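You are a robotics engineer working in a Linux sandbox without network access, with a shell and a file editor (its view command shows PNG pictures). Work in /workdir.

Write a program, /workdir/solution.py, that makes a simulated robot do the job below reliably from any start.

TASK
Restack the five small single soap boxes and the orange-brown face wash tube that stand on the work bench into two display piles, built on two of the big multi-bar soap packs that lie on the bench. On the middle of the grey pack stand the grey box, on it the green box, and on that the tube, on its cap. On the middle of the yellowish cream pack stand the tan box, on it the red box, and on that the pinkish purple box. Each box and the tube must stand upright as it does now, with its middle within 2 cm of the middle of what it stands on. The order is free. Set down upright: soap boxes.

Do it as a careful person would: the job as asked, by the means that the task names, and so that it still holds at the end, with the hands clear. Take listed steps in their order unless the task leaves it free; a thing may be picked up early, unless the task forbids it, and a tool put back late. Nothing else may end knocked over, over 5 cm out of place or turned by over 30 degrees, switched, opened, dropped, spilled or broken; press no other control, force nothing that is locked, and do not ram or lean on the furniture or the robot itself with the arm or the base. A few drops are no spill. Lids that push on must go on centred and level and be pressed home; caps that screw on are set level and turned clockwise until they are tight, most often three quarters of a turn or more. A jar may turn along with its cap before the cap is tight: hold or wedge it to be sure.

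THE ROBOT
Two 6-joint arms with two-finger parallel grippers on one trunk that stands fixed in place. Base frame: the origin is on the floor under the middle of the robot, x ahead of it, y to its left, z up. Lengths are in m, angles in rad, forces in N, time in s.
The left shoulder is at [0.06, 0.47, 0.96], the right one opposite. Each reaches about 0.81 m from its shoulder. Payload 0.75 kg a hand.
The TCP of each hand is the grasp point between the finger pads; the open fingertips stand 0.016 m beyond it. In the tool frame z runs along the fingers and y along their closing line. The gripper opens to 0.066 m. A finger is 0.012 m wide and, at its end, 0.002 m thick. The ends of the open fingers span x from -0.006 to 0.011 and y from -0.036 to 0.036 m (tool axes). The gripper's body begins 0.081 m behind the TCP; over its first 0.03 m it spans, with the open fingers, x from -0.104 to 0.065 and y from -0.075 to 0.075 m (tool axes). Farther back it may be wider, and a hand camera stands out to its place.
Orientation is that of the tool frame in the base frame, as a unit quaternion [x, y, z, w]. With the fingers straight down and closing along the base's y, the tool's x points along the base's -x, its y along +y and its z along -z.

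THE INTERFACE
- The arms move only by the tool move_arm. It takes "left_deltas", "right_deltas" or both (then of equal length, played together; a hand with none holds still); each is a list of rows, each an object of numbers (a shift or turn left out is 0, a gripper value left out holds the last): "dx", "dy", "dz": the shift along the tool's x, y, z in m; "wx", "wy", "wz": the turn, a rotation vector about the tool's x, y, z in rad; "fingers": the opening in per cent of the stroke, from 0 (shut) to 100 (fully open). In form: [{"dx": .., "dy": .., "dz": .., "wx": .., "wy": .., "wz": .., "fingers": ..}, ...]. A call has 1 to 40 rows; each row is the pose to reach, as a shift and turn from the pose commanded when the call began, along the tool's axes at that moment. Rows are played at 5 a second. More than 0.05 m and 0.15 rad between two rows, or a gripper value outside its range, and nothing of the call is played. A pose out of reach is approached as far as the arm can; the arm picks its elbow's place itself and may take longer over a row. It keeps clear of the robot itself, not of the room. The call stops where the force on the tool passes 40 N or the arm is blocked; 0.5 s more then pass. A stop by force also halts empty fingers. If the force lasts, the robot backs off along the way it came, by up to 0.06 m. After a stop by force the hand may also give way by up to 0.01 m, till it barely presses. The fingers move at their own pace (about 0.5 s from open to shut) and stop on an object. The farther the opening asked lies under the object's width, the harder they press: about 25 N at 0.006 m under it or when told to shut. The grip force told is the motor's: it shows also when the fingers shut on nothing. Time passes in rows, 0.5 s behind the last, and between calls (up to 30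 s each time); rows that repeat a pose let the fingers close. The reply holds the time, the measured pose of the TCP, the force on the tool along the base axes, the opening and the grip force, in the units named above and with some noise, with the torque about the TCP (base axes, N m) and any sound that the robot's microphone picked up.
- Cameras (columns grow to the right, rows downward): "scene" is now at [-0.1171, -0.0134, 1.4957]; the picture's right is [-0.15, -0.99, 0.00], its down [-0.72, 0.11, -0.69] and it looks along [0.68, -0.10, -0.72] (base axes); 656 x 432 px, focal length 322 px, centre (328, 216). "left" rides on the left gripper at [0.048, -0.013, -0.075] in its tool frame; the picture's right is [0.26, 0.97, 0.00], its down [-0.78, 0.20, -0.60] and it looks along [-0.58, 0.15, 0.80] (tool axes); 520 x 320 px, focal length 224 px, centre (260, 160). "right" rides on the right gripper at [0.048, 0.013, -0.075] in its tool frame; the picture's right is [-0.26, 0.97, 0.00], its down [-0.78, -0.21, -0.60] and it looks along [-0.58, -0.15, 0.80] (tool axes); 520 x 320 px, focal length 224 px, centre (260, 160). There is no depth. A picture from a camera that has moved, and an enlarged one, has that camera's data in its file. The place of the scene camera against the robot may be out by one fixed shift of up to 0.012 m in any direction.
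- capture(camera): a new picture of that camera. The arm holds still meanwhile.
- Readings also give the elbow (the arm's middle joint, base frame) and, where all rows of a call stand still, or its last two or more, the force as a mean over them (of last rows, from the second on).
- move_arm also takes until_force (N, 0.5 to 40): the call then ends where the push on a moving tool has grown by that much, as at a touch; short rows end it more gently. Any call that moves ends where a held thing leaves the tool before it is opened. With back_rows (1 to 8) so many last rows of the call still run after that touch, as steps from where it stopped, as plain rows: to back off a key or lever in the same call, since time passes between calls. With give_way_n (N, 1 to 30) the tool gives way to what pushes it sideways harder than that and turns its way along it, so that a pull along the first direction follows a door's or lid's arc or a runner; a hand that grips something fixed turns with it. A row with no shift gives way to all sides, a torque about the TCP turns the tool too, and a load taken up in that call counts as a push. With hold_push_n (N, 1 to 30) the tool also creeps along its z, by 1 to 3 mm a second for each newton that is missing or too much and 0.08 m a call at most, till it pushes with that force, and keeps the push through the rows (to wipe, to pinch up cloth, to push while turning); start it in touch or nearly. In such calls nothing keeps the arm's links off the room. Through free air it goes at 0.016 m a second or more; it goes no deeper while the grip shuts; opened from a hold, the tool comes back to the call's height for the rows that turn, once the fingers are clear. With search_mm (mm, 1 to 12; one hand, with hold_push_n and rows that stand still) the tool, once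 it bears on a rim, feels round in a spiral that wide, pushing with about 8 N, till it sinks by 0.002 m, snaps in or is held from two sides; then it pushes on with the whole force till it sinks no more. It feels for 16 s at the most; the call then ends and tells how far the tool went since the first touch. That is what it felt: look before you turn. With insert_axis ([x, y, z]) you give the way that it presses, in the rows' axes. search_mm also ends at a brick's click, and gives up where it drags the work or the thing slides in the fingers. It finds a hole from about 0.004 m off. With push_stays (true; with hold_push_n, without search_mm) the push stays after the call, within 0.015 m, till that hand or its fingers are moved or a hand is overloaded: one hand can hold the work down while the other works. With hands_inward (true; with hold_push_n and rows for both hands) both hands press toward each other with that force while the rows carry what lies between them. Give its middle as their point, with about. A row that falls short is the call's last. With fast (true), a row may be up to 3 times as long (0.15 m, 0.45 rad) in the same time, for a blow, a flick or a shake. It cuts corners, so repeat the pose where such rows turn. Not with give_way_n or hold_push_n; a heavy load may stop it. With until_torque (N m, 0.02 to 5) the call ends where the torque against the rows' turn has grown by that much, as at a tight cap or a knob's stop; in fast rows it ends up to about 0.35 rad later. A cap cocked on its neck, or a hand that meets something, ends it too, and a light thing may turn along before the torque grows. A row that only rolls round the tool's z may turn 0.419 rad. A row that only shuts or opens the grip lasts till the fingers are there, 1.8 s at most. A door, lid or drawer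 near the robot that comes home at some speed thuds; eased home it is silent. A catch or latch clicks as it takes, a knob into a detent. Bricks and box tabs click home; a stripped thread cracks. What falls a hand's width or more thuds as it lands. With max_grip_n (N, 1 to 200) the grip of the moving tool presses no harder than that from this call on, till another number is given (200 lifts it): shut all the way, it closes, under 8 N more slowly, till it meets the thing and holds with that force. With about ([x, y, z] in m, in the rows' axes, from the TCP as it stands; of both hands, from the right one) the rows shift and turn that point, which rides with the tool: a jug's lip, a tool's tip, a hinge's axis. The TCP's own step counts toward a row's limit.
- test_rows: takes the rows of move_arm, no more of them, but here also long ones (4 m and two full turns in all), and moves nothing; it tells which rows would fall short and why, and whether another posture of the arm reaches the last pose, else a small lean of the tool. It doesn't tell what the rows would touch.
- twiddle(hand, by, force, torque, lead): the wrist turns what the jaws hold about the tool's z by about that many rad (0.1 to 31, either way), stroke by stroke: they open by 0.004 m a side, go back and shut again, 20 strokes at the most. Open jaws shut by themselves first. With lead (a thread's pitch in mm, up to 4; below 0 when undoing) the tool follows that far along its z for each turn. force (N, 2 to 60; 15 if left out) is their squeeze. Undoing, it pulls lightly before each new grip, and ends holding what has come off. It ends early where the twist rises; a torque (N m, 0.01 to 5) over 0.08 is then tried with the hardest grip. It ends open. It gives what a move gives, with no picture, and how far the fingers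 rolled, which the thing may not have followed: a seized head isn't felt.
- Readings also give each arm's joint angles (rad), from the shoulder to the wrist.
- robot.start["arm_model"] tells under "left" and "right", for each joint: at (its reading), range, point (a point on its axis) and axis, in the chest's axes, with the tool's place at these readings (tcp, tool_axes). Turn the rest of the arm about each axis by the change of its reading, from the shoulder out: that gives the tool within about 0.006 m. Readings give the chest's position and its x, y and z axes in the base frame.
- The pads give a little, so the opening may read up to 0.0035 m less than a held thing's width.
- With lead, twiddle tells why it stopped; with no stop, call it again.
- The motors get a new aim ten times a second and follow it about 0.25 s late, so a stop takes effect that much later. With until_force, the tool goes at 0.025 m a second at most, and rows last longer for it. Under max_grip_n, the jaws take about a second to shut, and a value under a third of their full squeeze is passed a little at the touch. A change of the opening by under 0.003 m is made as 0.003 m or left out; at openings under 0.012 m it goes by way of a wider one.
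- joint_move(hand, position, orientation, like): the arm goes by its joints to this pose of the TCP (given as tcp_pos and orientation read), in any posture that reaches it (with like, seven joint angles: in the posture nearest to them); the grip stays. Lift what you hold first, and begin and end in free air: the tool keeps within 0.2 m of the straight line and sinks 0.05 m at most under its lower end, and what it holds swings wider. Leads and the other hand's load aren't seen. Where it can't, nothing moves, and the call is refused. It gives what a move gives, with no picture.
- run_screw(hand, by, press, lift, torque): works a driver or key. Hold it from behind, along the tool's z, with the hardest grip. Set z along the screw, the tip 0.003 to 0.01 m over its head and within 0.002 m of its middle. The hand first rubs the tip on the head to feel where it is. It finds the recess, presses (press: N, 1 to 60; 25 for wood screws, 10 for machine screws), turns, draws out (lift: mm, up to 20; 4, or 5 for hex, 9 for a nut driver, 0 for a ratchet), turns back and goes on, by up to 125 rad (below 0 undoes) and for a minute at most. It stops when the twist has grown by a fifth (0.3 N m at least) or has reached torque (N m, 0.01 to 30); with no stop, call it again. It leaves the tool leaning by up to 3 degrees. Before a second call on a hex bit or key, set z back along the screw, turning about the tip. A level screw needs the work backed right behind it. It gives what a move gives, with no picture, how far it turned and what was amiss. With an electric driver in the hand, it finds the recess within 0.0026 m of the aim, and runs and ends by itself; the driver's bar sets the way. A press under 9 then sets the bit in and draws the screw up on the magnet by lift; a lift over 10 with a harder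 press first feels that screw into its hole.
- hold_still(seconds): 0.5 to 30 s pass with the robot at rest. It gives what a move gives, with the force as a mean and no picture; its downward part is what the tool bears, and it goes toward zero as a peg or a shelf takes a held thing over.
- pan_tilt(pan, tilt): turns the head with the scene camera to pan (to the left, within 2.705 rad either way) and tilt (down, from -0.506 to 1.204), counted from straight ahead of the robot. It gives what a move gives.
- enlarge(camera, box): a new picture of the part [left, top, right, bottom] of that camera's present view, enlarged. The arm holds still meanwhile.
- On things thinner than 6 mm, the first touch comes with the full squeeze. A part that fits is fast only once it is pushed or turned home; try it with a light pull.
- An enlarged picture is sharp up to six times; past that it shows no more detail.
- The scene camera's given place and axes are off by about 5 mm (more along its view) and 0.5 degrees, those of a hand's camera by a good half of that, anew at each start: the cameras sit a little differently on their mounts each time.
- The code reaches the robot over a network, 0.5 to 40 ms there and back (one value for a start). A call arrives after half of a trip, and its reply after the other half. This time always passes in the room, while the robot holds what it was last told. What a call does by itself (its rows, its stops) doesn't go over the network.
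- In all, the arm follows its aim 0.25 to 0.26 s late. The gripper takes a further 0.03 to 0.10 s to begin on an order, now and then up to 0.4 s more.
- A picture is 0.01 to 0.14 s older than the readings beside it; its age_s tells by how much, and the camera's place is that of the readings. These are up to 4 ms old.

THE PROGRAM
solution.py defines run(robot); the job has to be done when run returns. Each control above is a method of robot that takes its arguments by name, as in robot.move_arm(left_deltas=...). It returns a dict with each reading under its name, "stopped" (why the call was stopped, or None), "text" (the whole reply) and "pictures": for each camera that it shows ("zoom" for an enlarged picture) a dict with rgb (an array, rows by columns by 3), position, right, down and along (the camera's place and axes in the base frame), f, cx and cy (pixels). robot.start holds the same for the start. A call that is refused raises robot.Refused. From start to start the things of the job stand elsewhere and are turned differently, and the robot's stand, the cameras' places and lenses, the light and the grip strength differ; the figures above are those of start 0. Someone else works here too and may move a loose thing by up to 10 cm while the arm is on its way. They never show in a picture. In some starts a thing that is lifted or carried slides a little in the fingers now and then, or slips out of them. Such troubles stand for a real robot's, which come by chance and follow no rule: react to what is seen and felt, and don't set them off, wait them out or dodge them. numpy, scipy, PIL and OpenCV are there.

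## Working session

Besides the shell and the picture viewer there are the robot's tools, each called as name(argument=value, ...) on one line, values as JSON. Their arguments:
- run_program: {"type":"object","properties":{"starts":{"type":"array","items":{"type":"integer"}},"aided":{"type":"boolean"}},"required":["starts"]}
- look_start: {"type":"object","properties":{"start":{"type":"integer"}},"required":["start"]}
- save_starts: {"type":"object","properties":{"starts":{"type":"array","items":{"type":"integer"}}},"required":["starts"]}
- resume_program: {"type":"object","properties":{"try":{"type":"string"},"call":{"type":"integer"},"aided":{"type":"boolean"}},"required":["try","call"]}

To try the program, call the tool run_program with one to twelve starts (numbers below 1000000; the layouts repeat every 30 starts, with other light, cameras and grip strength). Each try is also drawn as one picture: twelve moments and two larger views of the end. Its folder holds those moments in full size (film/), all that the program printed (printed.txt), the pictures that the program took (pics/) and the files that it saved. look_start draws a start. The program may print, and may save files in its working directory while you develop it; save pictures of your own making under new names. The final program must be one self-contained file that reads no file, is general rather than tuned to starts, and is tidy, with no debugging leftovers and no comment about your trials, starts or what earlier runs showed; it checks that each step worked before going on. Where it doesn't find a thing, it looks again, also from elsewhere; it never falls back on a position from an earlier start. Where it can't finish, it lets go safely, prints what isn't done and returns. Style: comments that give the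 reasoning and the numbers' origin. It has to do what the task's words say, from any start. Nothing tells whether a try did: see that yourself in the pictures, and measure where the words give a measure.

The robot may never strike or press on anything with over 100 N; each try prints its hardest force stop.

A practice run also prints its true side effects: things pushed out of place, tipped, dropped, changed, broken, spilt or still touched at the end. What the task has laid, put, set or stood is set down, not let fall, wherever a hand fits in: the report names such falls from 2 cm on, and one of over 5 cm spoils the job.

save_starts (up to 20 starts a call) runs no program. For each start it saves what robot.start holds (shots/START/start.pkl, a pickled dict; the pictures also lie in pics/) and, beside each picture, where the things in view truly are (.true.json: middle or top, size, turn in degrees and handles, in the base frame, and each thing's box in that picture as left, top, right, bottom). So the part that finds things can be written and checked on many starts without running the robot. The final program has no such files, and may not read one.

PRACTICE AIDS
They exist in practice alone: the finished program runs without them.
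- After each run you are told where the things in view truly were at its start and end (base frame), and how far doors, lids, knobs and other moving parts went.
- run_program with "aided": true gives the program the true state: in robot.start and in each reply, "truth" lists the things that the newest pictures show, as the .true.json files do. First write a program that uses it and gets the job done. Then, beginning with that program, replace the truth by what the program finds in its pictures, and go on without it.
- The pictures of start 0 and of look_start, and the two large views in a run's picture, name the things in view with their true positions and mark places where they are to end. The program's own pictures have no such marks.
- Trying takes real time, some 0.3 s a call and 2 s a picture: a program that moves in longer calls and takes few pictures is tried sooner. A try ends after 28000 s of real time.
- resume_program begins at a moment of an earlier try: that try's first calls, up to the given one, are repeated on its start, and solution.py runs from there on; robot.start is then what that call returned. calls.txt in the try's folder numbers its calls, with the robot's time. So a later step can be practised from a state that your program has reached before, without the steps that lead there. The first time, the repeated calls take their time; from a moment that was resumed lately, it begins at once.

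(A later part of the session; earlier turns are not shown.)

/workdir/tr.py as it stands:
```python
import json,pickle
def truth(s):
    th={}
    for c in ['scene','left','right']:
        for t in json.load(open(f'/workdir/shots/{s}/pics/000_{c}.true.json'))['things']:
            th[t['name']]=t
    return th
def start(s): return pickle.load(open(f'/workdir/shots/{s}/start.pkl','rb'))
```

```bash
cd /workdir && cat src/35_scene.py && sed -n 1,140p src/30_things.py
```

```text
# ---------------------------------------------------------------- the bench as the head sees it

HEAD_TILT = 0.8                         # centres the reachable part of the bench
CELL = 0.01
MAP_X, MAP_Y = np.arange(0.1, 1.0, CELL), np.arange(-0.95, 0.95, CELL)
CELLS = grid(MAP_X, MAP_Y, BENCH_Z + np.arange(30) * CELL).reshape(len(MAP_X), len(MAP_Y), -1, 3)
MID_BENCH = np.array([0.47, 0.0, BENCH_Z])
FOUND = 0.78    # score for outline, colours and print: true finds reach 0.8 to 1.8, look-alikes 0.5 to 0.75


class Scene:
    """Where the job's things are, what else is on the bench, and the pictures that tell."""

    def __init__(self, robot, arms):
        self.robot, self.arms = robot, arms
        self.things = job_things()
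        self.correction = np.eye(4)     # of the scene camera's given pose
        self.white = self.plain = self.on_bench = None
        self.filled = self.clutter = self.was_bare = None
        self.walls = BENCH_Y

    def placed(self, but=None):
        return [(thing, thing.pose) for thing in self.things.values()
                if thing.pose is not None and thing is not but]

    def obstacles(self, but=None):
        """As placed, but a thing that is not found may still be where it was last."""
        return self.placed(but) + [(thing, thing.last) for thing in self.missing()
                                   if thing.last is not None and thing is not but]

    def missing(self):
        return [thing for thing in self.things.values() if thing.pose is None]

    def view(self, picture):
        view = View(picture, self.correction, self.white)
        for arm in self.arms:
            arm.mask_in(view)
        return view

    def aim_head(self):
        self.robot.pan_tilt(pan=0.0, tilt=HEAD_TILT)
        self.robot.hold_still(seconds=0.5)
        self.plain = self.view(self.robot.capture(camera="scene")["pictures"]["scene"])

    def enlarged(self, middle, width):
        size = np.array([width, width * self.plain.size[1] / self.plain.size[0]])
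        corner = np.round(np.clip(middle - size / 2, 0, self.plain.size - size))
        box = np.r_[corner, corner + np.round(size)]
        return self.robot.enlarge(camera="scene", box=[int(side) for side in box])["pictures"]["zoom"]

    def close_up(self, thing, pose, margin=0.02):
        """The thing and margin around it, enlarged by up to six times."""
        pixels = self.plain.project(apply(pose, thing.shape.corners))
        size = np.ptp(pixels, axis=0) + 2 * margin * self.plain.scale(pose[:3, 3])
        width = max(110, int(size[0]), int(size[1] * self.plain.size[0] / self.plain.size[1]))
        return self.view(self.enlarged((pixels.min(0) + pixels.max(0)) / 2, width))

    def overview(self):
        """A strip across the whole bench, joined from three enlargements."""
        row = self.plain.project(MID_BENCH + 0.02 * UP)[1]
        tiles = [self.enlarged(np.array([column, row]), 287) for column in (143.5, 325.5, 507.5)]
        lefts = [int(round(tiles[0]["cx"] - tile["cx"])) for tile in tiles]
        height, width = tiles[0]["rgb"].shape[:2]
        strip = np.zeros((height, lefts[-1] + width, 3), np.uint8)
        for left, tile in zip(lefts, tiles):
            strip[:, left:left + width] = tile["rgb"]
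        view = self.view(dict(tiles[0], rgb=strip))
        self.white = view.white
        return view

    def map_bench(self, view):
        """The bench's outline is the hull of the bare patches that reach into the work area."""
        pixels = view.project(CELLS[:, :, 0])
        bare = sample(view.bare(view.scale(MID_BENCH)), pixels) * view.holds(pixels)
        patches = cv2.morphologyEx(bare, cv2.MORPH_OPEN, square(3))
        _, labels = cv2.connectedComponents(patches, connectivity=4)
        middle = labels[np.ix_((MAP_X > 0.45) & (MAP_X < 0.7), np.abs(MAP_Y) < 0.55)]
        large = [label for label in np.unique(middle[middle > 0]) if (middle == label).sum() > 40]
        if not large:
            raise Trouble("the bench is not in sight")
        cells = np.argwhere(np.isin(labels, large))
        self.walls = MAP_Y[cells[:, 1].min()], MAP_Y[cells[:, 1].max()]
        cells = np.r_[cells, np.c_[np.full(len(cells), len(MAP_X) - 1), cells[:, 1]]]   # it goes on behind
        hull = cv2.convexHull(cells[:, ::-1].astype(np.int32))
        self.on_bench = cv2.fillConvexPoly(np.zeros_like(bare), hull, 1)

    def map_clutter(self, view):
        """Mark the cells that other things may fill: columns up from the bench, as far as the line
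        of sight keeps meeting something that is neither bare bench nor of the job. The job's
        things may hide the foot of a low one (10 cm); taller things would show beside them."""
        scale = view.scale(MID_BENCH)
        bare, ours = view.bare(scale), np.zeros(view.size[::-1], np.uint8)
        room = cv2.erode(self.on_bench, square(7)) > 0
        for thing, pose in self.placed():
            cv2.fillConvexPoly(ours, silhouette(view, thing, pose), 1)
            room &= distance_to(thing, pose, CELLS[:, :, 2]) > 0.025
        ours = cv2.dilate(ours, square(0.024 * scale))      # with their shadows
        # Marks under 12 mm wide are scratches and stains.
        other = cv2.morphologyEx((1 - bare) * (1 - ours), cv2.MORPH_OPEN, square(0.012 * scale))
        pixels = view.project(CELLS)
        met, hidden = sample(other, pixels) > 0, sample(ours, pixels) > 0
        met &= np.logical_and.accumulate(met | hidden, axis=2) & room[..., None]
        met[..., 10:] &= met[..., :1]
        filled = np.logical_or.accumulate(met[..., ::-1], axis=2)[..., ::-1]
        # What was seen empty stays so, unless something has been put there or has gone astray.
        if self.filled is not None and not self.missing():
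            come = cv2.morphologyEx((met[..., 0] & self.was_bare).astype(np.uint8), cv2.MORPH_OPEN, square(2))
            filled &= self.filled | (cv2.dilate(come, square(3)) > 0)[..., None]
        self.was_bare = sample(bare, pixels[:, :, 0]) > 0
        self.set_clutter(filled)

    def carve(self, view, scale):
        """A hand's camera looks from the side, and shows many of those cells to be empty."""
        cells = CELLS[self.filled]
        pixels = view.project(cells)
        empty = sample(cv2.erode(view.bare(scale), square(0.008 * scale)), pixels) * view.holds(pixels) > 0
        filled = self.filled.copy()
        filled[self.filled] = ~empty | (norm(cells - view.eye) > 0.4)
        self.set_clutter(np.logical_and.accumulate(filled, axis=2))

    def set_clutter(self, filled):
        """Keep the distance to the nearest filled cell, for each cell of the room over the bench."""
        self.filled = filled
        empty = np.pad(~filled, ((0, 0), (0, 0), (0, 20)), constant_values=True)
        self.clutter = (distance_transform_edt(empty) - 1) * CELL

    def look_up(self, table, points):
        """The entries of a table over MAP_X, MAP_Y (and the heights) at these points."""
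        cells = np.round((points - [MAP_X[0], MAP_Y[0], BENCH_Z]) / CELL).astype(int)[..., :table.ndim]
        return table[tuple(np.moveaxis(np.clip(cells, 0, np.array(table.shape) - 1), -1, 0))]

    def bench_places(self):
        places = grid(np.arange(*BENCH_X, 0.007), np.arange(*BENCH_Y, 0.007), [BENCH_Z])
        return places[self.look_up(self.on_bench, places) > 0]

    def levels(self, thing, view, closer):
        """Pictures and places in which to seek a thing: the bench, and the tops of what stands
        near its last place."""
        places = self.bench_places()
        levels = [(view, places[view.holds(view.project(places))])]
        for other, where in self.placed(thing):
            near = thing.last is None or norm((where - thing.last)[:2, 3]) < 0.2
            if near and not (other.is_tube or thing.is_pack):
                top = where[:3, 3] + rest_height(other, -where[:3, :3]) * UP
                levels.append((closer(thing, frame(top + thing.size[2] / 2 * UP), 0.05),
                               top + grid(span(0.05, 0.005), span(0.05, 0.005), [0])))
        return levels

    def find(self, thing, lies, levels, closer):
        """Seek the thing in each of the lies, and check the likeliest places in the views that
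        closer gives. Sets its pose, or None; returns the view that showed it. All levels are
        tried, as a thing on a pile looks much like one on the bench farther along the same ray."""
        known, found = self.placed(thing), [(FOUND, None, None)]
        for lie in lies:
            for view, places in levels:
                results = search(view, thing, lie, places, known)
                for score, pose in results[:2]:
                    if score > max(results[0][0] - 0.15, FOUND / 2):
                        close = closer(thing, pose)
                        found.append((*recognise(close, thing, pose, known), close))
            if max(result[0] for result in found) > 1.1:        # beyond doubt
                break
        _, thing.pose, view = max(found, key=lambda result: result[0])
        return view

    def find_again(self, thing, view, closer):
        """Seek a thing that has gone astray. It may have turned, so its print is learnt anew."""
        view = self.find(thing, thing.lies, self.levels(thing, view, closer), closer)
        if view is None:
            return
        thing.sharpness[:] = 0
        if thing.is_box:
            # A box that was only shifted is still upright; of one that fell, its label has to tell.
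            if tilt(thing.pose) > 3:
                thing.turn_over()
            last = thing.pose if thing.last is None else thing.last
            if max(tilt(last), tilt(thing.pose)) > 0.3 or last[2, 3] - thing.position[2] > 0.02:
                thing.way_up_known = False
        self.study(view, thing)

    def study(self, view, thing):
        """Learn from a view of the thing which way up it is, if that is in doubt, and its print."""
        others = self.placed(thing)
        if not thing.way_up_known:
            lead = way_up(view, thing, others)
            thing.way_up_known = abs(lead) > 0.06
            if lead < -0.06:
                thing.turn_over()
        learn_print(view, thing, thing.pose, others)

    def calibrate(self, views):
        """The camera's height and level are given some 10 mm and 0.5 degrees off, which would
        skew the piles. The boxes' known size and upright stand show both errors."""
        things = [thing for thing, _ in self.placed() if thing.is_box]
        eye = self.plain.eye

        def moved(values):      # the bench as seen from the given pose of the camera
            return nudge(np.eye(4), np.r_[0, 0, values[:3], 0], eye)

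        def stands(values):
            return [nudge(thing.pose, slide(step)) for thing, step in zip(things, values[3:].reshape(-1, 3))]

        values = fit([(views[thing.name], thing, self.placed(thing)) for thing in things],
                     lambda values: [moved(values) @ pose for pose in stands(values)],
                     np.r_[0.008, 0.004, 0.004, np.tile([0.03, 0.03, 0.1], len(things))],
                     reaches=(0.002, 0.0012, 0.001, 0.001))
        change = np.linalg.inv(moved(values))
        self.correction = change @ self.correction
        for view in [self.plain, *views.values()]:
            view.pose = change @ view.pose
        for thing, pose in self.placed():
            middle = apply(change, thing.position[None])[0]
            ray = middle - self.plain.eye
            thing.pose = frame(middle + ray * (pose[2, 3] - middle[2]) / ray[2], pose[:3, :3])
        return change

    def first_survey(self):
        """Find everything standing upright, true the camera, and learn the things' print."""
        overview = self.overview()
        self.map_bench(overview)
        bench = [(overview, self.bench_places())]
        views = {name: self.find(thing, [np.eye(3)], bench, self.close_up)
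                 for name, thing in self.things.items()}
        views = {name: view for name, view in views.items() if self.things[name].pose is not None}
        overview.pose = self.calibrate(views) @ overview.pose
        for name, view in views.items():
            thing = self.things[name]
            thing.pose = settle_on_level(view, thing, thing.pose, self.placed(thing))
            learn_print(view, thing, thing.pose, self.placed(thing))
        self.map_bench(overview)
        self.map_clutter(overview)

    def still_there(self, thing):
        """The evidence of a close-up that the thing is where it was; its pose is refined then.
        A thing that is hidden gets the benefit of the doubt."""
        view = self.close_up(thing, thing.pose)
        belief, area, pose = verify(view, thing, self.placed(thing))
        if belief > CONFIRMED and area > 1.5e-3:
            thing.pose = pose
            self.study(view, thing)
        return belief if area > 6e-4 else CONFIRMED

    def check_near(self, point, reach, but=None):
        """Make sure that nothing that stood within reach of the point has been moved meanwhile.
        After two false alarms over a thing, it is the arm's shadow rather than the thing."""
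        for thing, pose in self.placed(but):
            near = norm((pose[:3, 3] - point)[:2]) < reach
            if near and thing.alarms < 2 and self.still_there(thing) < REFUTED:
                thing.alarms += 1
                raise Trouble(f"the {thing.name} is no longer where it was")

    def refresh(self, but=None):
        """Check on every thing, and seek anew those that are not where they were, from below up."""
        for thing, _ in self.placed(but):
            if self.still_there(thing) < CONFIRMED:
                thing.lose()
        overview = self.overview()
        for thing in sorted(self.missing(), key=lambda thing: 0 if thing.last is None else thing.last[2, 3]):
            self.find_again(thing, overview, self.close_up)
        if but is None:     # else an arm is over the bench
            self.map_clutter(overview)
# ---------------------------------------------------------------- things, and how they are seen

PRINT_SCALES = (0.002, 0.0009)          # the patterns repeat every 10 mm, letters are 1 mm strokes
SKIN_STEP = 0.0016                      # the print is kept at points this far apart
UNSEEN = 0.25                           # a hidden edge scores as much as a line drawn at random
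REFUTED, CONFIRMED, CERTAIN = 0.3, 0.47, 0.75    # degrees of evidence


class Thing:
    """One of the job's things: its form, its colours, where it is and the print seen on it."""

    def __init__(self, name, size, shape, *colours):
        self.name, self.size, self.shape, self.colours = name, np.array(size), shape, np.array(colours)
        self.is_box, self.is_pack, self.is_tube = (name.endswith(kind) for kind in ("box", "pack", "tube"))
        # Its axes as it stands upright, and in the ways it may be laid: a box on either end or
        # flat, the tube on either side, where it slopes 5 degrees onto its crimp.
        quarters = [(0, 1, 0), (1, 0, 0)] * self.is_box + [(1.06, 0, 0)] * self.is_tube
        self.rests = [[np.eye(3)]] + [list(turn(np.outer([1, -1], axis) * np.pi / 2)) for axis in quarters]
        # How it may be found. The tube rolls onto a corner of its crimp, or has one end on something.
        self.lies = [rests[0] for rests in self.rests]
        if self.is_tube:
            self.lies[1:] = [turn([slope, 0, 0]) @ turn(roll * UP)
                             for slope, roll in ((1.66, 0.23), (1.66, -0.23), (1.38, 0), (1.15, 0), (1.9, 0))]
        self.pose = self.last = None
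        self.alarms = 0         # how often it seemed gone, and was not
        self.way_up_known = True
        self.spots, self.spot_normals = shape.surface(0.011)
        self.skin, self.skin_normals = shape.surface(SKIN_STEP)
        self.print = np.zeros((len(self.skin), len(PRINT_SCALES)), np.float32)
        self.sharpness = np.zeros(len(self.skin))       # 0 where the print is not yet known

    @property
    def position(self):
        return self.pose[:3, 3]

    def lose(self):
        """It is no longer known where it is, only where it was last."""
        if self.pose is not None:
            self.pose, self.last, self.alarms = None, self.pose, 0

    def mistrust(self):
        """If it was found anew, that may have been a mistake: forget the place and the print."""
        if self.last is not None:
            self.lose()
            self.sharpness[:] = 0

    def turn_over(self):
        """Its top is what was taken for its bottom."""
        self.pose = self.pose @ frame((0, 0, 0), turn([0, np.pi, 0]))
        self.sharpness[:] = 0


def job_things():
    """Sizes in m. Colours (lightness, redness, yellowness against the bench top) are the
    medians of a face that looks up, of one that looks sideways and of the tube's cap. The drawn
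    outlines are a little smaller than the things: boxes have eased edges, packs lie in clear film."""
    box = (0.09, 0.037, 0.064), cuboid(0.0895, 0.0364, 0.0634)
    things = [
        Thing("red box", *box, (-0.26, 0.29, 0.25), (-0.79, 0.37, 0.29)),
        Thing("purple box", *box, (-0.16, 0.17, -0.04), (-0.65, 0.23, -0.02)),
        Thing("tan box", *box, (-0.17, 0.12, 0.23), (-0.59, 0.10, 0.25)),
        Thing("green box", *box, (-0.06, -0.03, 0.17), (-0.51, -0.01, 0.19)),
        Thing("tube", (0.064, 0.044, 0.17), tube_shape(),
              (-0.34, 0.24, 0.28), (-0.82, 0.39, 0.45), (-1.3, 0.18, 0.17)),
        Thing("cream pack", (0.081, 0.138, 0.056), cuboid(0.078, 0.134, 0.055),
              (-0.19, 0.02, 0.10), (-0.48, 0.04, 0.17)),
        Thing("grey pack", (0.072, 0.132, 0.059), cuboid(0.069, 0.128, 0.058),
              (-0.20, 0.0, -0.02), (-0.50, 0.0, 0.0)),
        Thing("grey box", *box, (-0.03, -0.03, -0.02), (-0.68, -0.01, -0.01)),
    ]
    return {thing.name: thing for thing in things}


def distances(view, others):
    """A picture of how far off the nearest of the others is; 9 m where there is none."""
    image = np.full(view.size[::-1], 9, np.float32)
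    for other, where in sorted(others, key=lambda pair: -norm(pair[1][:3, 3] - view.eye)):
        if ((apply(where, other.shape.corners) - view.eye) @ view.pose[:3, 2]).min() > 0.01:
            cv2.fillConvexPoly(image, silhouette(view, other, where), norm(where[:3, 3] - view.eye))
    return image


def unhidden(view, pose, others):
    """A picture that is 1 where neither the robot nor a nearer thing is in the way."""
    return view.clear * (distances(view, others) > norm(pose[:3, 3] - view.eye) - 1e-5)


def distance_to(thing, pose, points):
    """Signed distance from the points to the thing; the tube counts as a stack of rounded slabs."""
    local = (points - pose[:3, 3]) @ pose[:3, :3]
    half, rounding = thing.size / 2, np.zeros(1)
    if thing.is_tube:
        a, b = (np.interp(local[..., 2] + half[2], TUBE_SECTIONS[:, 0], TUBE_SECTIONS[:, k]) for k in (1, 2))
        half, rounding = np.stack([a - b, 0 * b, b * 0 + half[2] - b], -1), b
    beyond = np.abs(local) - half
    return norm(np.maximum(beyond, 0)) + np.minimum(beyond.max(-1), 0) - rounding


def silhouette(view, thing, pose):
    return view.hull(apply(pose, thing.shape.corners))


def facing(view, pose, points, normals):
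    """Cosine between the faces' normals and the way to the camera."""
    return (unit(view.eye - apply(pose, points)) * (normals @ np.swapaxes(pose[..., :3, :3], -1, -2))).sum(-1)


def likeness(features, colour):
    """0 to 1: how well features agree with a colour. The bare bench is as pale as
    some of the things, but those are printed all over."""
    vivid = np.hypot(*colour[1:])
    off = ((features[..., 0] - colour[0]) / 0.25) ** 2
    # Light thrown back by the bench washes vivid colours out more or less, but leaves their hue.
    along, tolerance = unit(colour[1:]), 0.028 + 0.17 * vivid
    change = features[..., 1:3] - colour[1:]
    off += (change @ along / (tolerance + 0.25 * vivid ** 2)) ** 2
    off += (change @ [along[1], -along[0]] / tolerance) ** 2
    return np.exp(-off / 2) * np.clip((features[..., 3] - 0.015) / 0.025 + (vivid > 0.3), 0, 1)


def likeness_maps(view, thing, scale):
    """Pictures of the likeness to each of the thing's colours, and last to any of them."""
    if thing.name not in view.cache:
        maps = [likeness(view.features(scale), colour) for colour in thing.colours]
        maps = np.dstack(maps + [np.max(maps, axis=0)]).astype(np.float32)
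        view.cache[thing.name] = np.where(view.clear[..., None] > 0, maps, np.float32(0.3))
    return view.cache[thing.name]


def colour_score(view, thing, poses, scale, depth):
    """For each pose, the share of the thing's faces that shows its colours. depth is the picture
    of the other things' distances: their colours are no sign of a thing behind them."""
    maps, scores = likeness_maps(view, thing, scale), []
    for some in np.array_split(poses, len(poses) // 500 + 1):
        pixels = view.project(apply(some, thing.spots))
        weight = np.maximum(facing(view, some, thing.spots, thing.spot_normals), 0)
        sideways = some[:, 2, :3] @ thing.spot_normals.T < 0.7
        colour = np.where(thing.is_tube & (thing.spots[:, 2] < CAP - thing.size[2] / 2), 2, sideways)
        value = np.take_along_axis(sample(maps, pixels), colour[..., None], -1)[..., 0]
        seen = view.holds(pixels) & (sample(depth, pixels) > norm(some[:, None, :3, 3] - view.eye))
```

```bash
cd /workdir && cat debug.py t57.py odd.sh tt.sh
```

```text
# ======== practice-only instrumentation ========
import pickle as _pk, time as _tm, traceback as _tb
_run = run
cv2.setNumThreads(1)
_TRUE={'dusty rose soap pack':'grey pack','dusty lemon soap pack':'cream pack','menthol soap box':'grey box','aloe soap box':'green box','clay face wash tube':'tube','shea soap box':'tan box','tulsi soap box':'red box','honey soap box':'purple box'}
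np.set_printoptions(suppress=True, linewidth=200, precision=1)
class _Rec:
    def __init__(s, robot):
        s.r, s.start, s.Refused, s.log, s.truth, s.t, s.n, s.npic = robot, robot.start, robot.Refused, [], {}, 0, 0, 0
    def __getattr__(s, k):
        def f(**kw):
            r = getattr(s.r, k)(**kw); s.n += 1; s.t = r.get('t', s.t)
            if r.get('pictures'): s.npic += 1
            for t in r.get('truth', []) or []:
                if t['name'] in _TRUE and r.get('pictures'):
                    n = _TRUE[t['name']]; old = s.truth.get(n); s.truth[n] = t
                    if old and n not in _G.get('busy', ()) and np.abs(np.subtract(old['centre'], t['centre'])).max() > 0.0025:
                        _p('!! truth: %s moved %s -> %s yaw %s->%s tilt %s' % (n, old['centre'], t['centre'], old['yaw'], t['yaw'], t['tilt']))
            d = {a: v for a, v in r.items() if a not in ('text',)}
            if d.get('pictures'):
                d['pictures'] = {c: dict(p, rgb=cv2.imencode('.jpg', np.ascontiguousarray(p['rgb']), [1, 95])[1]) for c, p in d['pictures'].items()}
            s.log.append((k, kw, d))
            if r.get('stopped'): _p('!! stopped', r['stopped'])
            return r
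        return f
_G = {}
_OUT = []
def _p(*a):
    line = ' '.join(map(str, ('%3d %5.1f' % (_G['R'].n, _G['R'].t),) + a)); _OUT.append(line)
    open('trace.txt', 'w').write('\n'.join(_OUT) + '\n')
_print = print
def print(*a):
    _p('SAYS', *a); _print(*a)
def _f(d): return '[%.1f %.1f %.1f|%.1f %.1f %.1f]' % (*(d[:3] * 1e3), *np.degrees(d[3:]))
def _tr(th):
    t = _G['R'].truth.get(th.name)
    if t is None or th.pose is None: return ''
    return 'err %s tilt %s/%.1f' % ((th.position - t['centre']) * 1e3 - _G.get('off', 0), t['tilt'], np.degrees(tilt(th.pose)))
def _wrap(cls, name, before, after):
    o = getattr(cls, name) if isinstance(cls, type) else cls[name]
    def f(*a, **k):
        b = before(*a, **k) if before else None
        try: r = o(*a, **k)
        except Trouble as e:
            _p('TROUBLE in', name, e, _G.get('ag')); raise
        if after: after(b, r, *a, **k)
        return r
    if isinstance(cls, type): setattr(cls, name, f)
    else: cls[name] = f
def _ev(b, r, view, thing, *a):
    _G.update(ag='b%.2f a%.0f' % (r[0], r[1] * 1e4)); _G.setdefault('all', {})[thing.name] = '%s%.2f/%.0f' % (thing.name[:4] + thing.name[-1], r[0], r[1] * 1e4)
_wrap(globals(), 'evidence', None, _ev)
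def _surveyed(b, r, s):
    T = _G['R'].truth; E = [(t.position - T[n]['centre']) * 1e3 for n, t in s.things.items() if n in T and t.pose is not None]
    if E: _G['off'] = np.mean(E, 0) * [1, 1, 0]
    _p('survey', {n: None if t.pose is None else np.round(t.position[:2], 3).tolist() for n, t in s.things.items()}, _G.get('off'))
_wrap(Scene, 'first_survey', None, _surveyed)
_wrap(Scene, 'still_there', None, lambda b, r, s, th: (r < 0.6 or 'v' in _FLAGS) and _p('  still', th.name, _G['ag'], 'r%.2f' % r, _tr(th)))
_wrap(Hand, 'sight', lambda s, *a, **k: (_G.update(all={}), s.arm.pose)[1], lambda b, r, s, th, *a, **k: _p('  sight' if r else '  MISS', th.name, _f(difference(b, s.arm.pose)), *_G['all'].values(), *(('dq', np.degrees(s.arm.errors[:6]), s.arm.errors[6:] * 1e3) if k.get('wide') else ())))
_wrap(Hand, 'check_load', lambda s, **k: (_G.update(ag=''), s.held)[1], lambda b, r, s, *a, **k: _p('  load', _f(difference(b, s.held, np.zeros(3))), _G['ag'], 'w%.1f' % (s.arm.width * 1e3), _tr(s.load)))
_wrap(Hand, 'watch_load', lambda s, *a: s.arm.pose @ s.held, lambda b, r, s, *a: _p('  watch', _f(difference(b, s.load.pose)), _G['ag'], _tr(s.load), s.load.position * 1e3))
_wrap(Hand, 'pick', lambda s, th, g, o: (_G.update(busy=[th.name]), _p('PICK', s.arm.side, th.name, 'lean %.0f' % np.degrees(np.arccos(-(th.pose @ g)[2, 2])), 'head %.0f' % np.degrees(np.arctan2(-(th.pose @ g)[0, 1], (th.pose @ g)[1, 1])), g[:3, 3] * 1e3, o)), None)
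_wrap(Hand, 'put', lambda s, st, *a: _p('PUT', st[:3, 3] * 1e3), None)
_wrap(Hand, 'let_go', lambda s: _p('  letgo', _f(difference(s.load.pose, s.arm.pose @ s.held))), lambda b, r, s: (_G['R'].truth.pop(_G['busy'][0], None) if _G.get('busy') else 0, _G.update(busy=[])))
_wrap(Job, 'next_move', None, lambda b, r, s, th, su: _p('plan', th.name, '->', r.thing and r.thing.name, '%.1f' % r.cost, r.stands and len(r.stands[0])))
_wrap(globals(), 'recognise', None, lambda b, r, *a: _G.setdefault('sc', []).append(r[0]))
_wrap(Scene, 'find_again', lambda *a: _G.update(sc=[0]), lambda b, r, s, th, *a: _p('  find', th.name, '%.2f' % max(_G['sc']), 'known' if th.way_up_known else 'UNKNOWN', _tr(th), _G['R'].truth.get(th.name, {}).get('centre'), _G['R'].truth.get(th.name, {}).get('tilt')))
_wrap(Arm, 'follow', None, lambda b, r, s, poses, learn=True: 'm' in _FLAGS and _p('    move', len(poses), 'miss', _f(difference(poses[-1], s.pose)), 'sag', s.sag * 1e3, 'play', s.play * 1e3, '' if learn else 'CONTACT'))
_CASES = []
def _case(name):
    def before(view, thing, *a):
        a = [[(o.name, w) for o, w in x] if isinstance(x, list) else x for x in a]
        _CASES.append((name, _G['R'].n, view.pose.copy(), view.white, np.packbits(view.clear > 0), thing.name, thing.print.astype(np.float16), thing.sharpness.astype(np.float16), a))
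    _wrap(globals(), name, before, None)
_EV = []
def _keep(b, r, view, thing, pose, others):
    if thing.is_box and thing.pose is not None and r[0] < 0.62 and r[1] > 4e-3 and view.focal > 600 and len(_EV) < 12:
        _EV.append((_G['R'].n, r, view.pose.copy(), view.white, np.packbits(view.clear > 0), thing.name, thing.print.copy(), thing.sharpness.copy(), pose, thing.pose, [(o.name, w) for o, w in others]))
        _pk.dump(_EV, open('ev.pkl', 'wb'))
def _meddle(job, steps):
    if 'w' not in _FLAGS: return
    rng = _G.setdefault('rng', np.random.default_rng(int(abs(job.scene.things['tube'].position[0]) * 1e7)))
    if _G.get('just') or _G.get('count', 0) >= 5: _G['just'] = False; return
    pool = [t for _, a, b in steps for t in (a, b) if t.pose is not None and on_bench(t) and not job.resting_on(t)]
    packs = [t for t in pool if t.is_pack]
    if packs and rng.random() < 0.6: pool = packs
    for th in pool if not packs or len(pool) > 2 else pool:
      for _ in range(60):
        a = rng.uniform(0, 6.3); P = nudge(th.pose, np.r_[rng.uniform(0.02, 0.1) * np.array([np.cos(a), np.sin(a), 0]), 0, 0, rng.uniform(-0.3, 0.3)])
        pts = apply(P, th.spots)
        if P[0, 3] < 0.3 or P[0, 3] > 0.62 or job.scene.look_up(job.scene.clutter, pts).min() < 0.01 or min(distance_to(o, w, pts).min() for o, w in job.scene.placed(th)) < 0.02: continue
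        _p('MEDDLE', th.name, _f(difference(th.pose, P))); th.pose = P; _G['just'] = True; _G['count'] = _G.get('count', 0) + 1; break
      if _G.get('just') and rng.random() < 0.5: break
_wrap(Job, 'choose', _meddle, None)
def pushes_of(thing, way):
    behind = (thing.shape.corners @ (way @ thing.pose[:3, :3])).min() - 0.007
    tips = np.r_[(thing.position + behind * way)[:2], BENCH_Z + 0.016]
    poses = np.array([frame(tips, tool_axes(bearing(way) + half, sign * lean)) @ frame((0, 0, -0.016)) for half, sign in ((0, 1), (np.pi, -1)) for lean in (0.35, 0.5, 0.7, 0.9)])
    return np.linalg.inv(thing.pose) @ poses, np.full(len(poses), 0.02), np.zeros(len(poses))
def _shove(self, thing, push, opening, stand):
    arm = self.arm; arm.opening = opening
    arm.follow(self.route(thing.pose @ push @ frame((0, 0, -BACK)))); arm.straight(thing.pose @ push); arm.settle(thing.pose @ push)
    arm.straight(stand @ push, 0.006, learn=False); thing.pose = stand; arm.straight(arm.pose @ frame((0, 0, -BACK))); self.edge_away()
Hand.push = _shove
_wrap(Hand, 'shove', lambda s, th, g, o, st: (_G.update(busy=[]), _p('SHOVE', s.arm.side, th.name, 'lean %.0f' % np.degrees(np.arccos(-(th.pose @ g)[2, 2])), 'z %.3f' % (th.pose @ g)[2, 3], o, th.position * 1e3, _f(difference(th.pose, st)))), None)
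_wrap(Hand, 'abandon', lambda s: _p('ABANDON', s.arm.pose[:3, 3] * 1e3), lambda b, r, s: _p('  abandoned', s.arm.pose[:3, 3] * 1e3))
_tih0 = track_in_hand
def _tih(looks, thing, hand, held):
    t = _G['R'].truth.get(thing.name); c = None if t is None else t['centre'] + _G.get('off', 0) / 1e3; n = _G['R'].n
    _CASES.append((n, [(n - len(looks) + 1 + i, v.pose.copy(), v.white, np.packbits(v.clear > 0), [(o.name, w) for o, w in os]) for i, (v, os) in enumerate(looks)], thing.name, thing.print.astype(np.float16), thing.sharpness.astype(np.float16), hand, held, c, _G.get('episode', 0)))
    t0 = _tm.process_time(); r = _tih0(looks, thing, hand, held); _G['took'] = _tm.process_time() - t0
    _G['cams'] = ['b%.2f a%.0f e%s' % (be, ar * 1e4, None if c is None else np.round((p[:3, 3] - c) * 1e3)) for be, ar, p in r]
    _G['ag'] = 'b%.2f a%.0f' % (r[0][0], r[0][1] * 1e4); _G['bad'] = c is not None and any(be > 0.47 and ar > 6e-4 and norm(p[:3, 3] - c) > 0.007 for be, ar, p in r)
    return r
track_in_hand = _tih
_check = Hand.check_load
def _sliding(s, **kw):
    _G['cams'] = []
    if _G.pop('skip', False): _p('  (check skipped)'); return 0.0
    try: r = _check(s, **kw)
    except Dangling: _p('    CAMS DANGLING', *_G['cams']); raise
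    if r is None or r > 0.008 or _G['bad']: _p('    CAMS', 'BAD' * _G['bad'], 'NONE' if r is None else '%.0f' % (r * 1e3), *_G['cams'], '%.1fs' % _G['took'])
    if 'k' in _FLAGS and _G.get('fresh') and s.load.is_tube and _G.get('crimps', 0) < 2 and tilt(s.load.pose) < 0.2:
        rng = _G.setdefault('rng', np.random.default_rng(int(abs(s.scene.things['tube'].position[0]) * 1e7)))
        _G['crimps'] = _G.get('crimps', 0) + 1; _G['skip'] = rng.random() < 0.75
        by = rng.uniform(0.065, 0.086) - (s.arm.pose[2, 3] - s.load.position[2])
        s.arm.grip(STROKE); s.arm.straight(shifted(s.arm.pose, by * UP)); s.arm.grip(0.0); _p('CRIMP %.0f w%.1f' % (by * 1e3, s.arm.width * 1e3), _G['skip'])
    if _G.pop('fresh', False) and 's' in _FLAGS and tilt(s.load.pose) < 0.2:
        rng = _G.setdefault('rng', np.random.default_rng(int(abs(s.scene.things['tube'].position[0]) * 1e7)))
        if rng.random() < ((0.9 if s.load.name[:3] in ('red', 'pur') else 0.5) if not _G.get('slidlast') else 0.3):
            top = 0.032 - (s.arm.pose[2, 3] - s.load.position[2]) if s.load.is_box else 0.033
            by = rng.uniform(0.35, 1.0) * top; _G['skip'] = rng.random() < 0.5; _G['slidlast'] = True
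            s.arm.grip(min(STROKE, s.arm.width + 0.012)); s.arm.straight(shifted(s.arm.pose, by * UP)); s.arm.grip(0.0); _p('SLIDE %.0f' % (by * 1e3))
        else: _G['slidlast'] = False
    elif _G.pop('fresh2', False) and 'c' in _FLAGS and s.load.is_box and tilt(s.load.pose) < 0.2 and not _G.get('c' + s.load.name):
        rng = _G.setdefault('rng', np.random.default_rng(int(abs(s.scene.things['tube'].position[0]) * 1e7)))
        if rng.random() < 0.6:
            _G['c' + s.load.name] = True; P = s.load.pose; tip = s.arm.pose[:3, 3] + 0.016 * s.arm.pose[:3, 2]
            goal = apply(P, np.array([[-np.sign(s.arm.pose[:3, 2] @ P[:3, 0]) * rng.uniform(0.015, 0.033), 0, 0.032 - rng.uniform(0.002, 0.007)]]))[0]
            _G['skip'] = rng.random() < 0.6
            s.arm.grip(min(STROKE, s.arm.width + 0.012)); g = shifted(s.arm.pose, goal - tip); s.arm.straight(g); s.arm.settle(g); s.arm.grip(0.0); _p('CORNER', (goal - tip) * 1e3)
    return r
Hand.check_load = _sliding
_wrap(Hand, 'close_in', None, lambda *a: _G.update(fresh=True, fresh2=True, episode=_G.get('episode', 0) + 1))
_rows = Arm.play_rows
def _fumble(arm, aims):
    left = _G.get('fuse')
    if left is None or arm.opening > 0 or arm.width < EMPTY: return _rows(arm, aims)
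    if left >= len(aims): _G['fuse'] = left - len(aims); return _rows(arm, aims)
    _G['fuse'] = None; _G['fumbles'] = _G.get('fumbles', 0) + 1
    _rows(arm, aims[:left + 1]); arm.opening = min(STROKE, arm.width + 0.008); _rows(arm, [arm.aim]); arm.opening = 0.0; _rows(arm, [arm.aim] * 2); arm.anchor()
    _p('FUMBLE at', arm.pose[:3, 3] * 1e3, 'w%.1f' % (arm.width * 1e3)); raise Trouble('fumbled')
Arm.play_rows = _fumble
def _arm_fuse(b, r, s, th, *a):
    rng = _G.setdefault('rng', np.random.default_rng(int(abs(th.position[0]) * 1e7)))
    _G['fuse'] = int(rng.integers(6, 48)) if 'f' in _FLAGS and _G.get('fumbles', 0) < 2 and rng.random() < 0.35 else None
_wrap(Hand, 'close_in', None, _arm_fuse)
_wrap(Hand, 'put', lambda *a: _G.update(fuse=None), None)
_step = Job.step
def _dropping(job):
    try: return _dropping_(job)
    except Trouble: raise
    except Exception: _p('BUG', _tb.format_exc()); _print(_tb.format_exc()); raise
def _dropping_(job):
    if 'd' in _FLAGS and job.scene.filled is None:
        job.begin()
        for h in job.hands: h.true_up(); h.withdraw()
        rng = np.random.default_rng(int(abs(job.scene.things['tube'].position[0]) * 1e6))
        for name in (('tube',) if 't' in _FLAGS else _DROPS):
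          try:
            th = job.scene.things[name]; st = job.bench_stands(th); st = st[0], st[1] + 10 * np.abs(np.abs(st[0][:, 1, 3]) - 0.35)
            plan = job.plan(th, st, job.hands); h = plan.hand; _G['R'].truth.pop(name, None)
            if h is None: continue
            h.look_at(th, heading_of(th.pose @ plan.grasp)); h.pick(th, plan.grasp, plan.opening); h.carry(plan.stand)
            best = None
            for yaw in rng.permutation(12) * np.pi / 6:
              for spin in np.array([[1.0, 0, 0], [-1.0, 0, 0]] + [[0, 1, 0], [0, -1, 0]] * th.is_tube) * (0.75 if th.is_box else 0.5):
                stand = nudge(plan.stand, np.r_[0, 0, 0, 0, 0, yaw]); P = nudge(stand, np.r_[0, 0, 0, stand[:3, :3] @ spin]); P[2, 3] = BENCH_Z + rest_height(th, P[:3, :3]) + 0.012
                goal = P @ np.linalg.inv(h.held); st, pts, rad = h.arm.body(np.array([goal, shifted(goal, 0.04 * UP), goal @ frame((0, 0, -BACK))]), STROKE)
                if best is None and st.max() < 0.8 and h.planner.gaps(pts, rad, job.scene.placed(th))[0].min() > 0.006 and h.planner.route(h.arm.pose, shifted(goal, 0.04 * UP), th, h.held) is not None: best = goal
            if best is None: h.put(plan.stand)
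            else:
                h.arm.follow(h.route(shifted(best, 0.04 * UP))); h.arm.straight(best); h.arm.grip(STROKE); h.load = None
                h.arm.straight(h.arm.pose @ frame((0, 0, -0.09))); job.scene.robot.hold_still(seconds=1.0)
            _G.update(busy=[]); _p('DROPPED', name); th.pose = shifted(plan.stand, 0 * UP)
            h.withdraw(); job.scene.refresh()
          except Trouble as e: _p('drop trouble', e); h.withdraw(); job.scene.refresh()
    if 'b' in _FLAGS and not _G.get('blocked'):
        _G['blocked'] = True
        if job.scene.filled is None:
            job.begin()
            for h in job.hands: h.true_up(); h.withdraw()
        rng = np.random.default_rng(int(abs(job.scene.things['tube'].position[0]) * 1e6)); S = job.scene; done = 0
        for th in [S.things[n] for n in rng.permutation([n for n in S.things if n.endswith('box')] + ['tube'] * ('u' in _FLAGS))]:
          try:
            if th.pose is None or done >= 2: continue
            def wedge(pose):
                keep, th.pose = th.pose, pose; out = []
                try:
                    for axis in np.r_[pose[:3, :3].T, -pose[:3, :3].T]:
                        if abs(axis[2]) > 0.5: continue
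                        way = unit(axis * [1, 1, 0]); st = np.array([shifted(pose, d * way) for d in np.arange(0, 0.2, 0.001)])
                        sp = apply(st, np.r_[th.spots, th.shape.corners]); g = np.min([distance_to(o, w, sp).min(1) for o, w in S.placed(th)], 0); c = S.look_up(S.clutter, sp).min(1)
                        if g.min() > 0 or c[:np.argmax(g <= 0) + 1].min() < 0.005: continue
                        end = st[np.argmax(g <= 0)]
                        if any(np.isfinite(h.planner.costs(th, end[None], grasps_of(th), S.obstacles(th))).any() for h in job.hands): continue
                        out.append(job.plan(th, (shifted(end, 0.006 * way)[None], np.zeros(1)), job.hands, grasps=pushes_of(th, way)))
                finally: th.pose = keep
                return cheapest(out)
            plan = wedge(th.pose)
            if not np.isfinite(plan.cost) and tilt(th.pose) < 0.2 and th.is_box and 'd' not in _FLAGS:
                sts = []
                for pk in (S.things['grey pack'], S.things['cream pack']):
                    for k in range(4):
                        R_ = pk.pose[:3, :3] @ turn(k * np.pi / 2 * UP); out = R_[:, 1]
                        P = frame(np.r_[(pk.position + out * (pk.size[1 - k % 2] / 2 + 0.0185 + 0.035) + R_[:, 0] * rng.uniform(-0.015, 0.015))[:2], BENCH_Z + 0.032], R_ @ turn(rng.uniform(-0.15, 0.15) * UP))
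                        sp = apply(P, th.spots)
                        if S.look_up(S.clutter, sp).min() > 0.02 and min(distance_to(o, w, sp).min() for o, w in S.placed(th)) > 0.02 and S.look_up(S.on_bench, sp).all() and wedge(P).cost < 15: sts += [P, P @ frame((0, 0, 0), turn(np.pi * UP))]
                if not sts: continue
                p = job.plan(th, (np.array(sts), np.zeros(len(sts))), job.hands)
                if p.cost > 15: continue
                job.move(p); p.hand.withdraw(); S.refresh(); plan = wedge(th.pose)
            if not np.isfinite(plan.cost): continue
            job.approach(plan); plan.hand.push(th, plan.grasp, plan.opening, plan.stand); plan.hand.withdraw(); S.refresh(); _p('WEDGED', th.name, _tr(th)); done += 1
          except Trouble as e:
            _p('wedge trouble', e)
            for h in job.hands:
                h.withdraw()
                if h.load is not None: job.unload(h); h.withdraw()
            S.refresh()
        job.tried = []
    return _step(job)
Job.step = _dropping
_DROPS = ('tan box', 'grey box', 'tube')
def run(robot):
    R = _G['R'] = _Rec(robot); t0 = _tm.time()
    try: _run(R)
    except Exception: print(_tb.format_exc())
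    _p('real %.0f s, cpu %.0f s, pictures %d, mem %d' % (_tm.time() - t0, _tm.process_time(), R.npic, __import__('resource').getrusage(0).ru_maxrss / 1024))
    if _G['R'].truth: _p('END', {n: (t['centre'], t['tilt']) for n, t in R.truth.items()})
    _pk.dump(_CASES, open('cases.pkl', 'wb'))
    _pk.dump((R.log, {k: v for k, v in robot.start.items() if k != 'pictures'}), open('log.pkl', 'wb'))
# offline planning on all layouts, current API
from t10 import *
from tr import truth,start
import os,sys
class R:
    Refused=KeyError
def world(s):
    r=R();r.start=start(s);J=Job(r);S=J.scene;T=truth(s)
    c,S.on_bench,S.walls,p=pickle.load(open(f'pics/clut{min(s,11)}.pkl','rb'));S.clutter=c;S.plain=R();S.plain.eye=p[:3,3]
    for n,t in S.things.items(): t.pose=tframe(T[TRUE[n]])
    if s>11:
        S.clutter=S.clutter*0+1;S.walls=(-.72,.7);S.on_bench=((MAP_X[:,None]>min(t.position[0] for t in S.things.values())-.05)&(np.abs(MAP_Y)<.7)).astype(np.uint8)
    return J
def simulate(J):
    S=J.scene;out=[]
    for h in J.hands: h.arm.width=.037
    for k in range(14):
        st=J.open_steps()
        if not st: return out
        p=J.choose(st)
        if not np.isfinite(p.cost): return out+['NONE']
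        h,th=p.hand,p.thing;h.load=th;h.held=np.linalg.inv(p.grasp);bad=''
        stand=J.best_stand(h,p.stands);H0=th.pose@p.grasp;H1=stand@p.grasp
        rt=h.planner.route(frame(LIFT*UP)@H0,frame(HOVER*UP)@H1,th,h.held)
        if rt is None: bad+='C'
        h.load=None;th.pose=stand;J.moves[th]+=1
        g=np.abs(p.grasp[:3,3])*1e3
        out.append('%s %s%s%s %.0f%s'%(th.name[:3],h.arm.side[0],'>' if len(p.stands[0])==48 else '_','' if th.is_tube else ' '+('X' if g[0]>5 else '')+('z' if g[2]>5 else ''),p.cost,bad))
    return out+['LOOP']
if __name__=='__main__':
  A=[]
  for s in (map(int,sys.argv[1:]) if sys.argv[1:] else range(30)):
    t0=time.time();o=simulate(world(s));A+=o;print('%2d'%s,'|'.join(o),'%.0fs'%(time.time()-t0),flush=True)
  print(len(A),'Xz',sum('Xz' in a for a in A),'X',sum('X ' in a for a in A),'z',sum(' z' in a for a in A))
#!/bin/bash
# odd.sh RUNPREFIX : the unusual lines of each run
for d in /workdir/runs/$1_*; do r=$(basename $d); echo == $r; W=130 /workdir/tt.sh $r | grep -v " plan \|PUT\|still .* b\(0.[5-9]\|1\)\|PICK\|SAYS Both\|real" | awk '/truth/{k=$5$6; if(k==p){next}; p=k} {print}' | head -${N:-14}; grep "  load" $d/trace.txt | awk '{o=$0; gsub(/[\[\]|]/," "); if (($4^2+$5^2+$6^2)>25 || $7^2+$8^2+$9^2>25) print o}' | cut -c1-120; grep "  sight" $d/trace.txt | grep -v dq | awk '{o=$0; sub(/.*\[/,""); gsub(/[\[\]|]/," "); if (($1^2+$2^2+$3^2)>25) print o}' | cut -c1-120; done
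#!/bin/bash
# tt.sh RUN [from] [to] : short trace
awk -v a=${2:-0} -v b=${3:-99999} '$1>=a && $1<=b' /workdir/runs/$1/trace.txt | grep -v "TROUBLE in \(follow\|pick\|put\|check_load\)" | sed 's/ dq .*//; s/(the readings.*//; s/stopped in row//' | cut -c1-${W:-150} | if [ -z "$2" ]; then grep -v "  load\|  watch\|  sight\|letgo\|END\|survey\|a0 err"; else cat; fi
```

```bash
cd /workdir && cp -r src src_048 && ls runs/048_start192 && grep -n "BENCH_X\|BENCH_Y =" src/*.py && W=170 ./tt.sh 048_start196 | head -40; W=170 ./tt.sh 048_start192 | head -30
```

```text
calls.txt
cases.pkl
film
film.png
log.pkl
pics
printed.txt
solution.py
trace.txt
src/10_geometry.py:44:BENCH_X, BENCH_Y = (0.20, 0.76), (-0.70, 0.70)   # where the arms can reach it
src/35_scene.py:133:        places = grid(np.arange(*BENCH_X, 0.007), np.arange(*BENCH_Y, 0.007), [BENCH_Z])
 35  29.4   still tube b0.00 a0 r0.47 err [-3.5 -0.6  0. ] tilt 0/0.0
 45  36.1   still tube b0.25 a0 r0.47 err [-3.5 -0.6  0. ] tilt 0/0.0
 86  72.3 plan grey box -> grey box 6.1 48
 86  72.3 plan tan box -> tan box 4.3 48
 96  79.5 PICK left grey box lean 38 head -90 [0. 0. 0.] 0.055
121  99.9 PUT [506.6 101.8 940.5]
149 118.6 plan tan box -> tan box 1.5 48
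159 128.0 PICK right tan box lean 15 head 90 [0. 0. 0.] 0.066
173 144.5 !! stopped  9 (right hand): the held thing left the tool; the commanded pose is now the measured one
174 145.3 SAYS Trouble: the right arm fell short ( 9 (right hand): the held thing left the tool; the commanded pose is now the measured one).
191 153.0   find tan box 1.76 known err [ 0.5 -0.8 -0.3] tilt 0/0.0 [0.39, -0.061, 0.882] 0
191 153.0 plan tan box -> tan box 4.5 48
201 164.8 PICK right tan box lean 15 head 97 [0. 0. 0.] 0.066
216 180.6 !! stopped  7 (right hand): the held thing left the tool; the commanded pose is now the measured one
217 181.4 SAYS Trouble: the right arm fell short ( 7 (right hand): the held thing left the tool; the commanded pose is now the measured one).
234 189.2   find tan box 1.79 known err [ 0.5 -0.  -0.3] tilt 0/0.0 [0.398, -0.071, 0.882] 0
234 189.2 plan tan box -> tan box 5.5 48
234 189.2 plan green box -> green box 0.8 48
242 201.1 PICK left green box lean 45 head 90 [0. 0. 0.] 0.066
245 206.4   still tube b0.48 a0 r0.47 err [-3.4 -0.5  0. ] tilt 0/0.0
264 225.0 PUT [ 507.2  100.8 1004.5]
300 253.0 plan tan box -> tan box 2.2 48
310 261.6 PICK right tan box lean 15 head 97 [ 0.  0. 12.] 0.066
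331 282.1 FUMBLE at [ 410.2  -88.4 1003. ] w0.0
331 282.1 SAYS Trouble: fumbled.
355 289.8   find tan box 1.42 known err [ 0.3 -0.3  0.2] tilt 90/90.0 [0.353, -0.076, 0.868] 90
355 289.8 plan tan box -> tan box 28.0 168
357 320.4   still red box b0.92 a6 r0.47 err [ 3.3 -0.2 -0.3] tilt 0/0.0
358 320.4   still purple box b0.00 a0 r0.47 err [ 2.7  0.5 -0.3] tilt 0/0.0
365 320.4 PICK right tan box lean 15 head -113 [-18.  -8.   0.] 0.066
391 361.0 FUMBLE at [ 248.6 -202.7  954.5] w0.0
391 361.0 SAYS Trouble: fumbled.
409 366.9   find tan box 0.73 known  [0.267, -0.611, 0.045] 90
411 379.9   find tan box 0.41 known  [0.267, -0.611, 0.045] 90
415 394.3   find tan box 0.62 known  [0.267, -0.611, 0.045] 90
417 403.8 plan tube -> tube 1.1 48
423 408.2 PICK left tube lean 75 head -61 [0. 0. 5.] 0.066
442 429.9 PUT [ 510.4   99.2 1121.5]
475 451.6   find tan box 0.74 known  [0.267, -0.611, 0.045] 90
477 464.2   find tan box 0.50 known  [0.267, -0.611, 0.045] 90
 35  29.1   still tube b0.60 a1 r0.47 err [-4.7 -0.5  0. ] tilt 0/0.0
 45  35.1   still tube b0.18 a0 r0.47 err [-4.7 -0.5  0. ] tilt 0/0.0
 48  35.1   still grey box b0.00 a0 r0.47 err [-2.  -0.4 -0.3] tilt 0/0.0
 68  59.7   still red box b0.00 a0 r0.47 err [ 5.3 -0.1 -0.3] tilt 0/0.0
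 84  74.2 plan grey box -> grey box 2.8 48
 93  80.3 PICK left grey box lean 15 head 91 [0. 0. 0.] 0.066
118 120.6 FUMBLE at [536.4 184.6 993.9] w0.0
118 120.6 SAYS Trouble: fumbled.
136 127.3   find grey box 1.18 known err [-1.2  1.  -1.3] tilt 0/0.0 [0.529, 0.177, 0.941] 0
136 127.3 plan tan box -> tan box 1.6 48
146 139.8 PICK right tan box lean 53 head 91 [0. 0. 0.] 0.066
163 159.3 FUMBLE at [361.1 -50.7 925.1] w36.1
163 159.3 SAYS Trouble: fumbled.
165 159.3     CAMS  43 b1.02 a17 e[ 1. -1. -0.] b1.25 a69 e[ 1. -1. -0.] 4.4s
167 159.3   still purple box b0.00 a0 r0.47 err [ 4.   1.5 -0.3] tilt 0/0.0
182 174.7 PUT [521.2 -69.8 937.5]
210 205.5 plan green box -> green box 0.8 48
214 213.6   still tube b0.14 a0 r0.47 err [-4.7 -0.5  0. ] tilt 0/0.0
218 213.6 PICK left green box lean 45 head -89 [0. 0. 0.] 0.066
239 234.6 PUT [ 534.3  187.3 1003.7]
270 255.9 plan red box -> red box 1.0 48
276 264.1 PICK right red box lean 53 head 91 [0. 0. 0.] 0.066
298 284.5 PUT [ 523.2  -69.2 1001.5]
330 307.2 plan purple box -> purple box 4.1 48
339 315.1 PICK right purple box lean 45 head 90 [ 0.  0. 12.] 0.066
361 336.1 PUT [ 525.6  -69.2 1065.5]
390 356.5 plan tube -> tube 1.1 48
400 363.7 PICK left tube lean 75 head 75 [0. 0. 5.] 0.066
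402 370.6   still tube b0.30 a0 r0.47 err [-4.7 -0.5  0. ] tilt 0/0.0
418 393.6 PUT [ 536.   186.2 1120.7]
```

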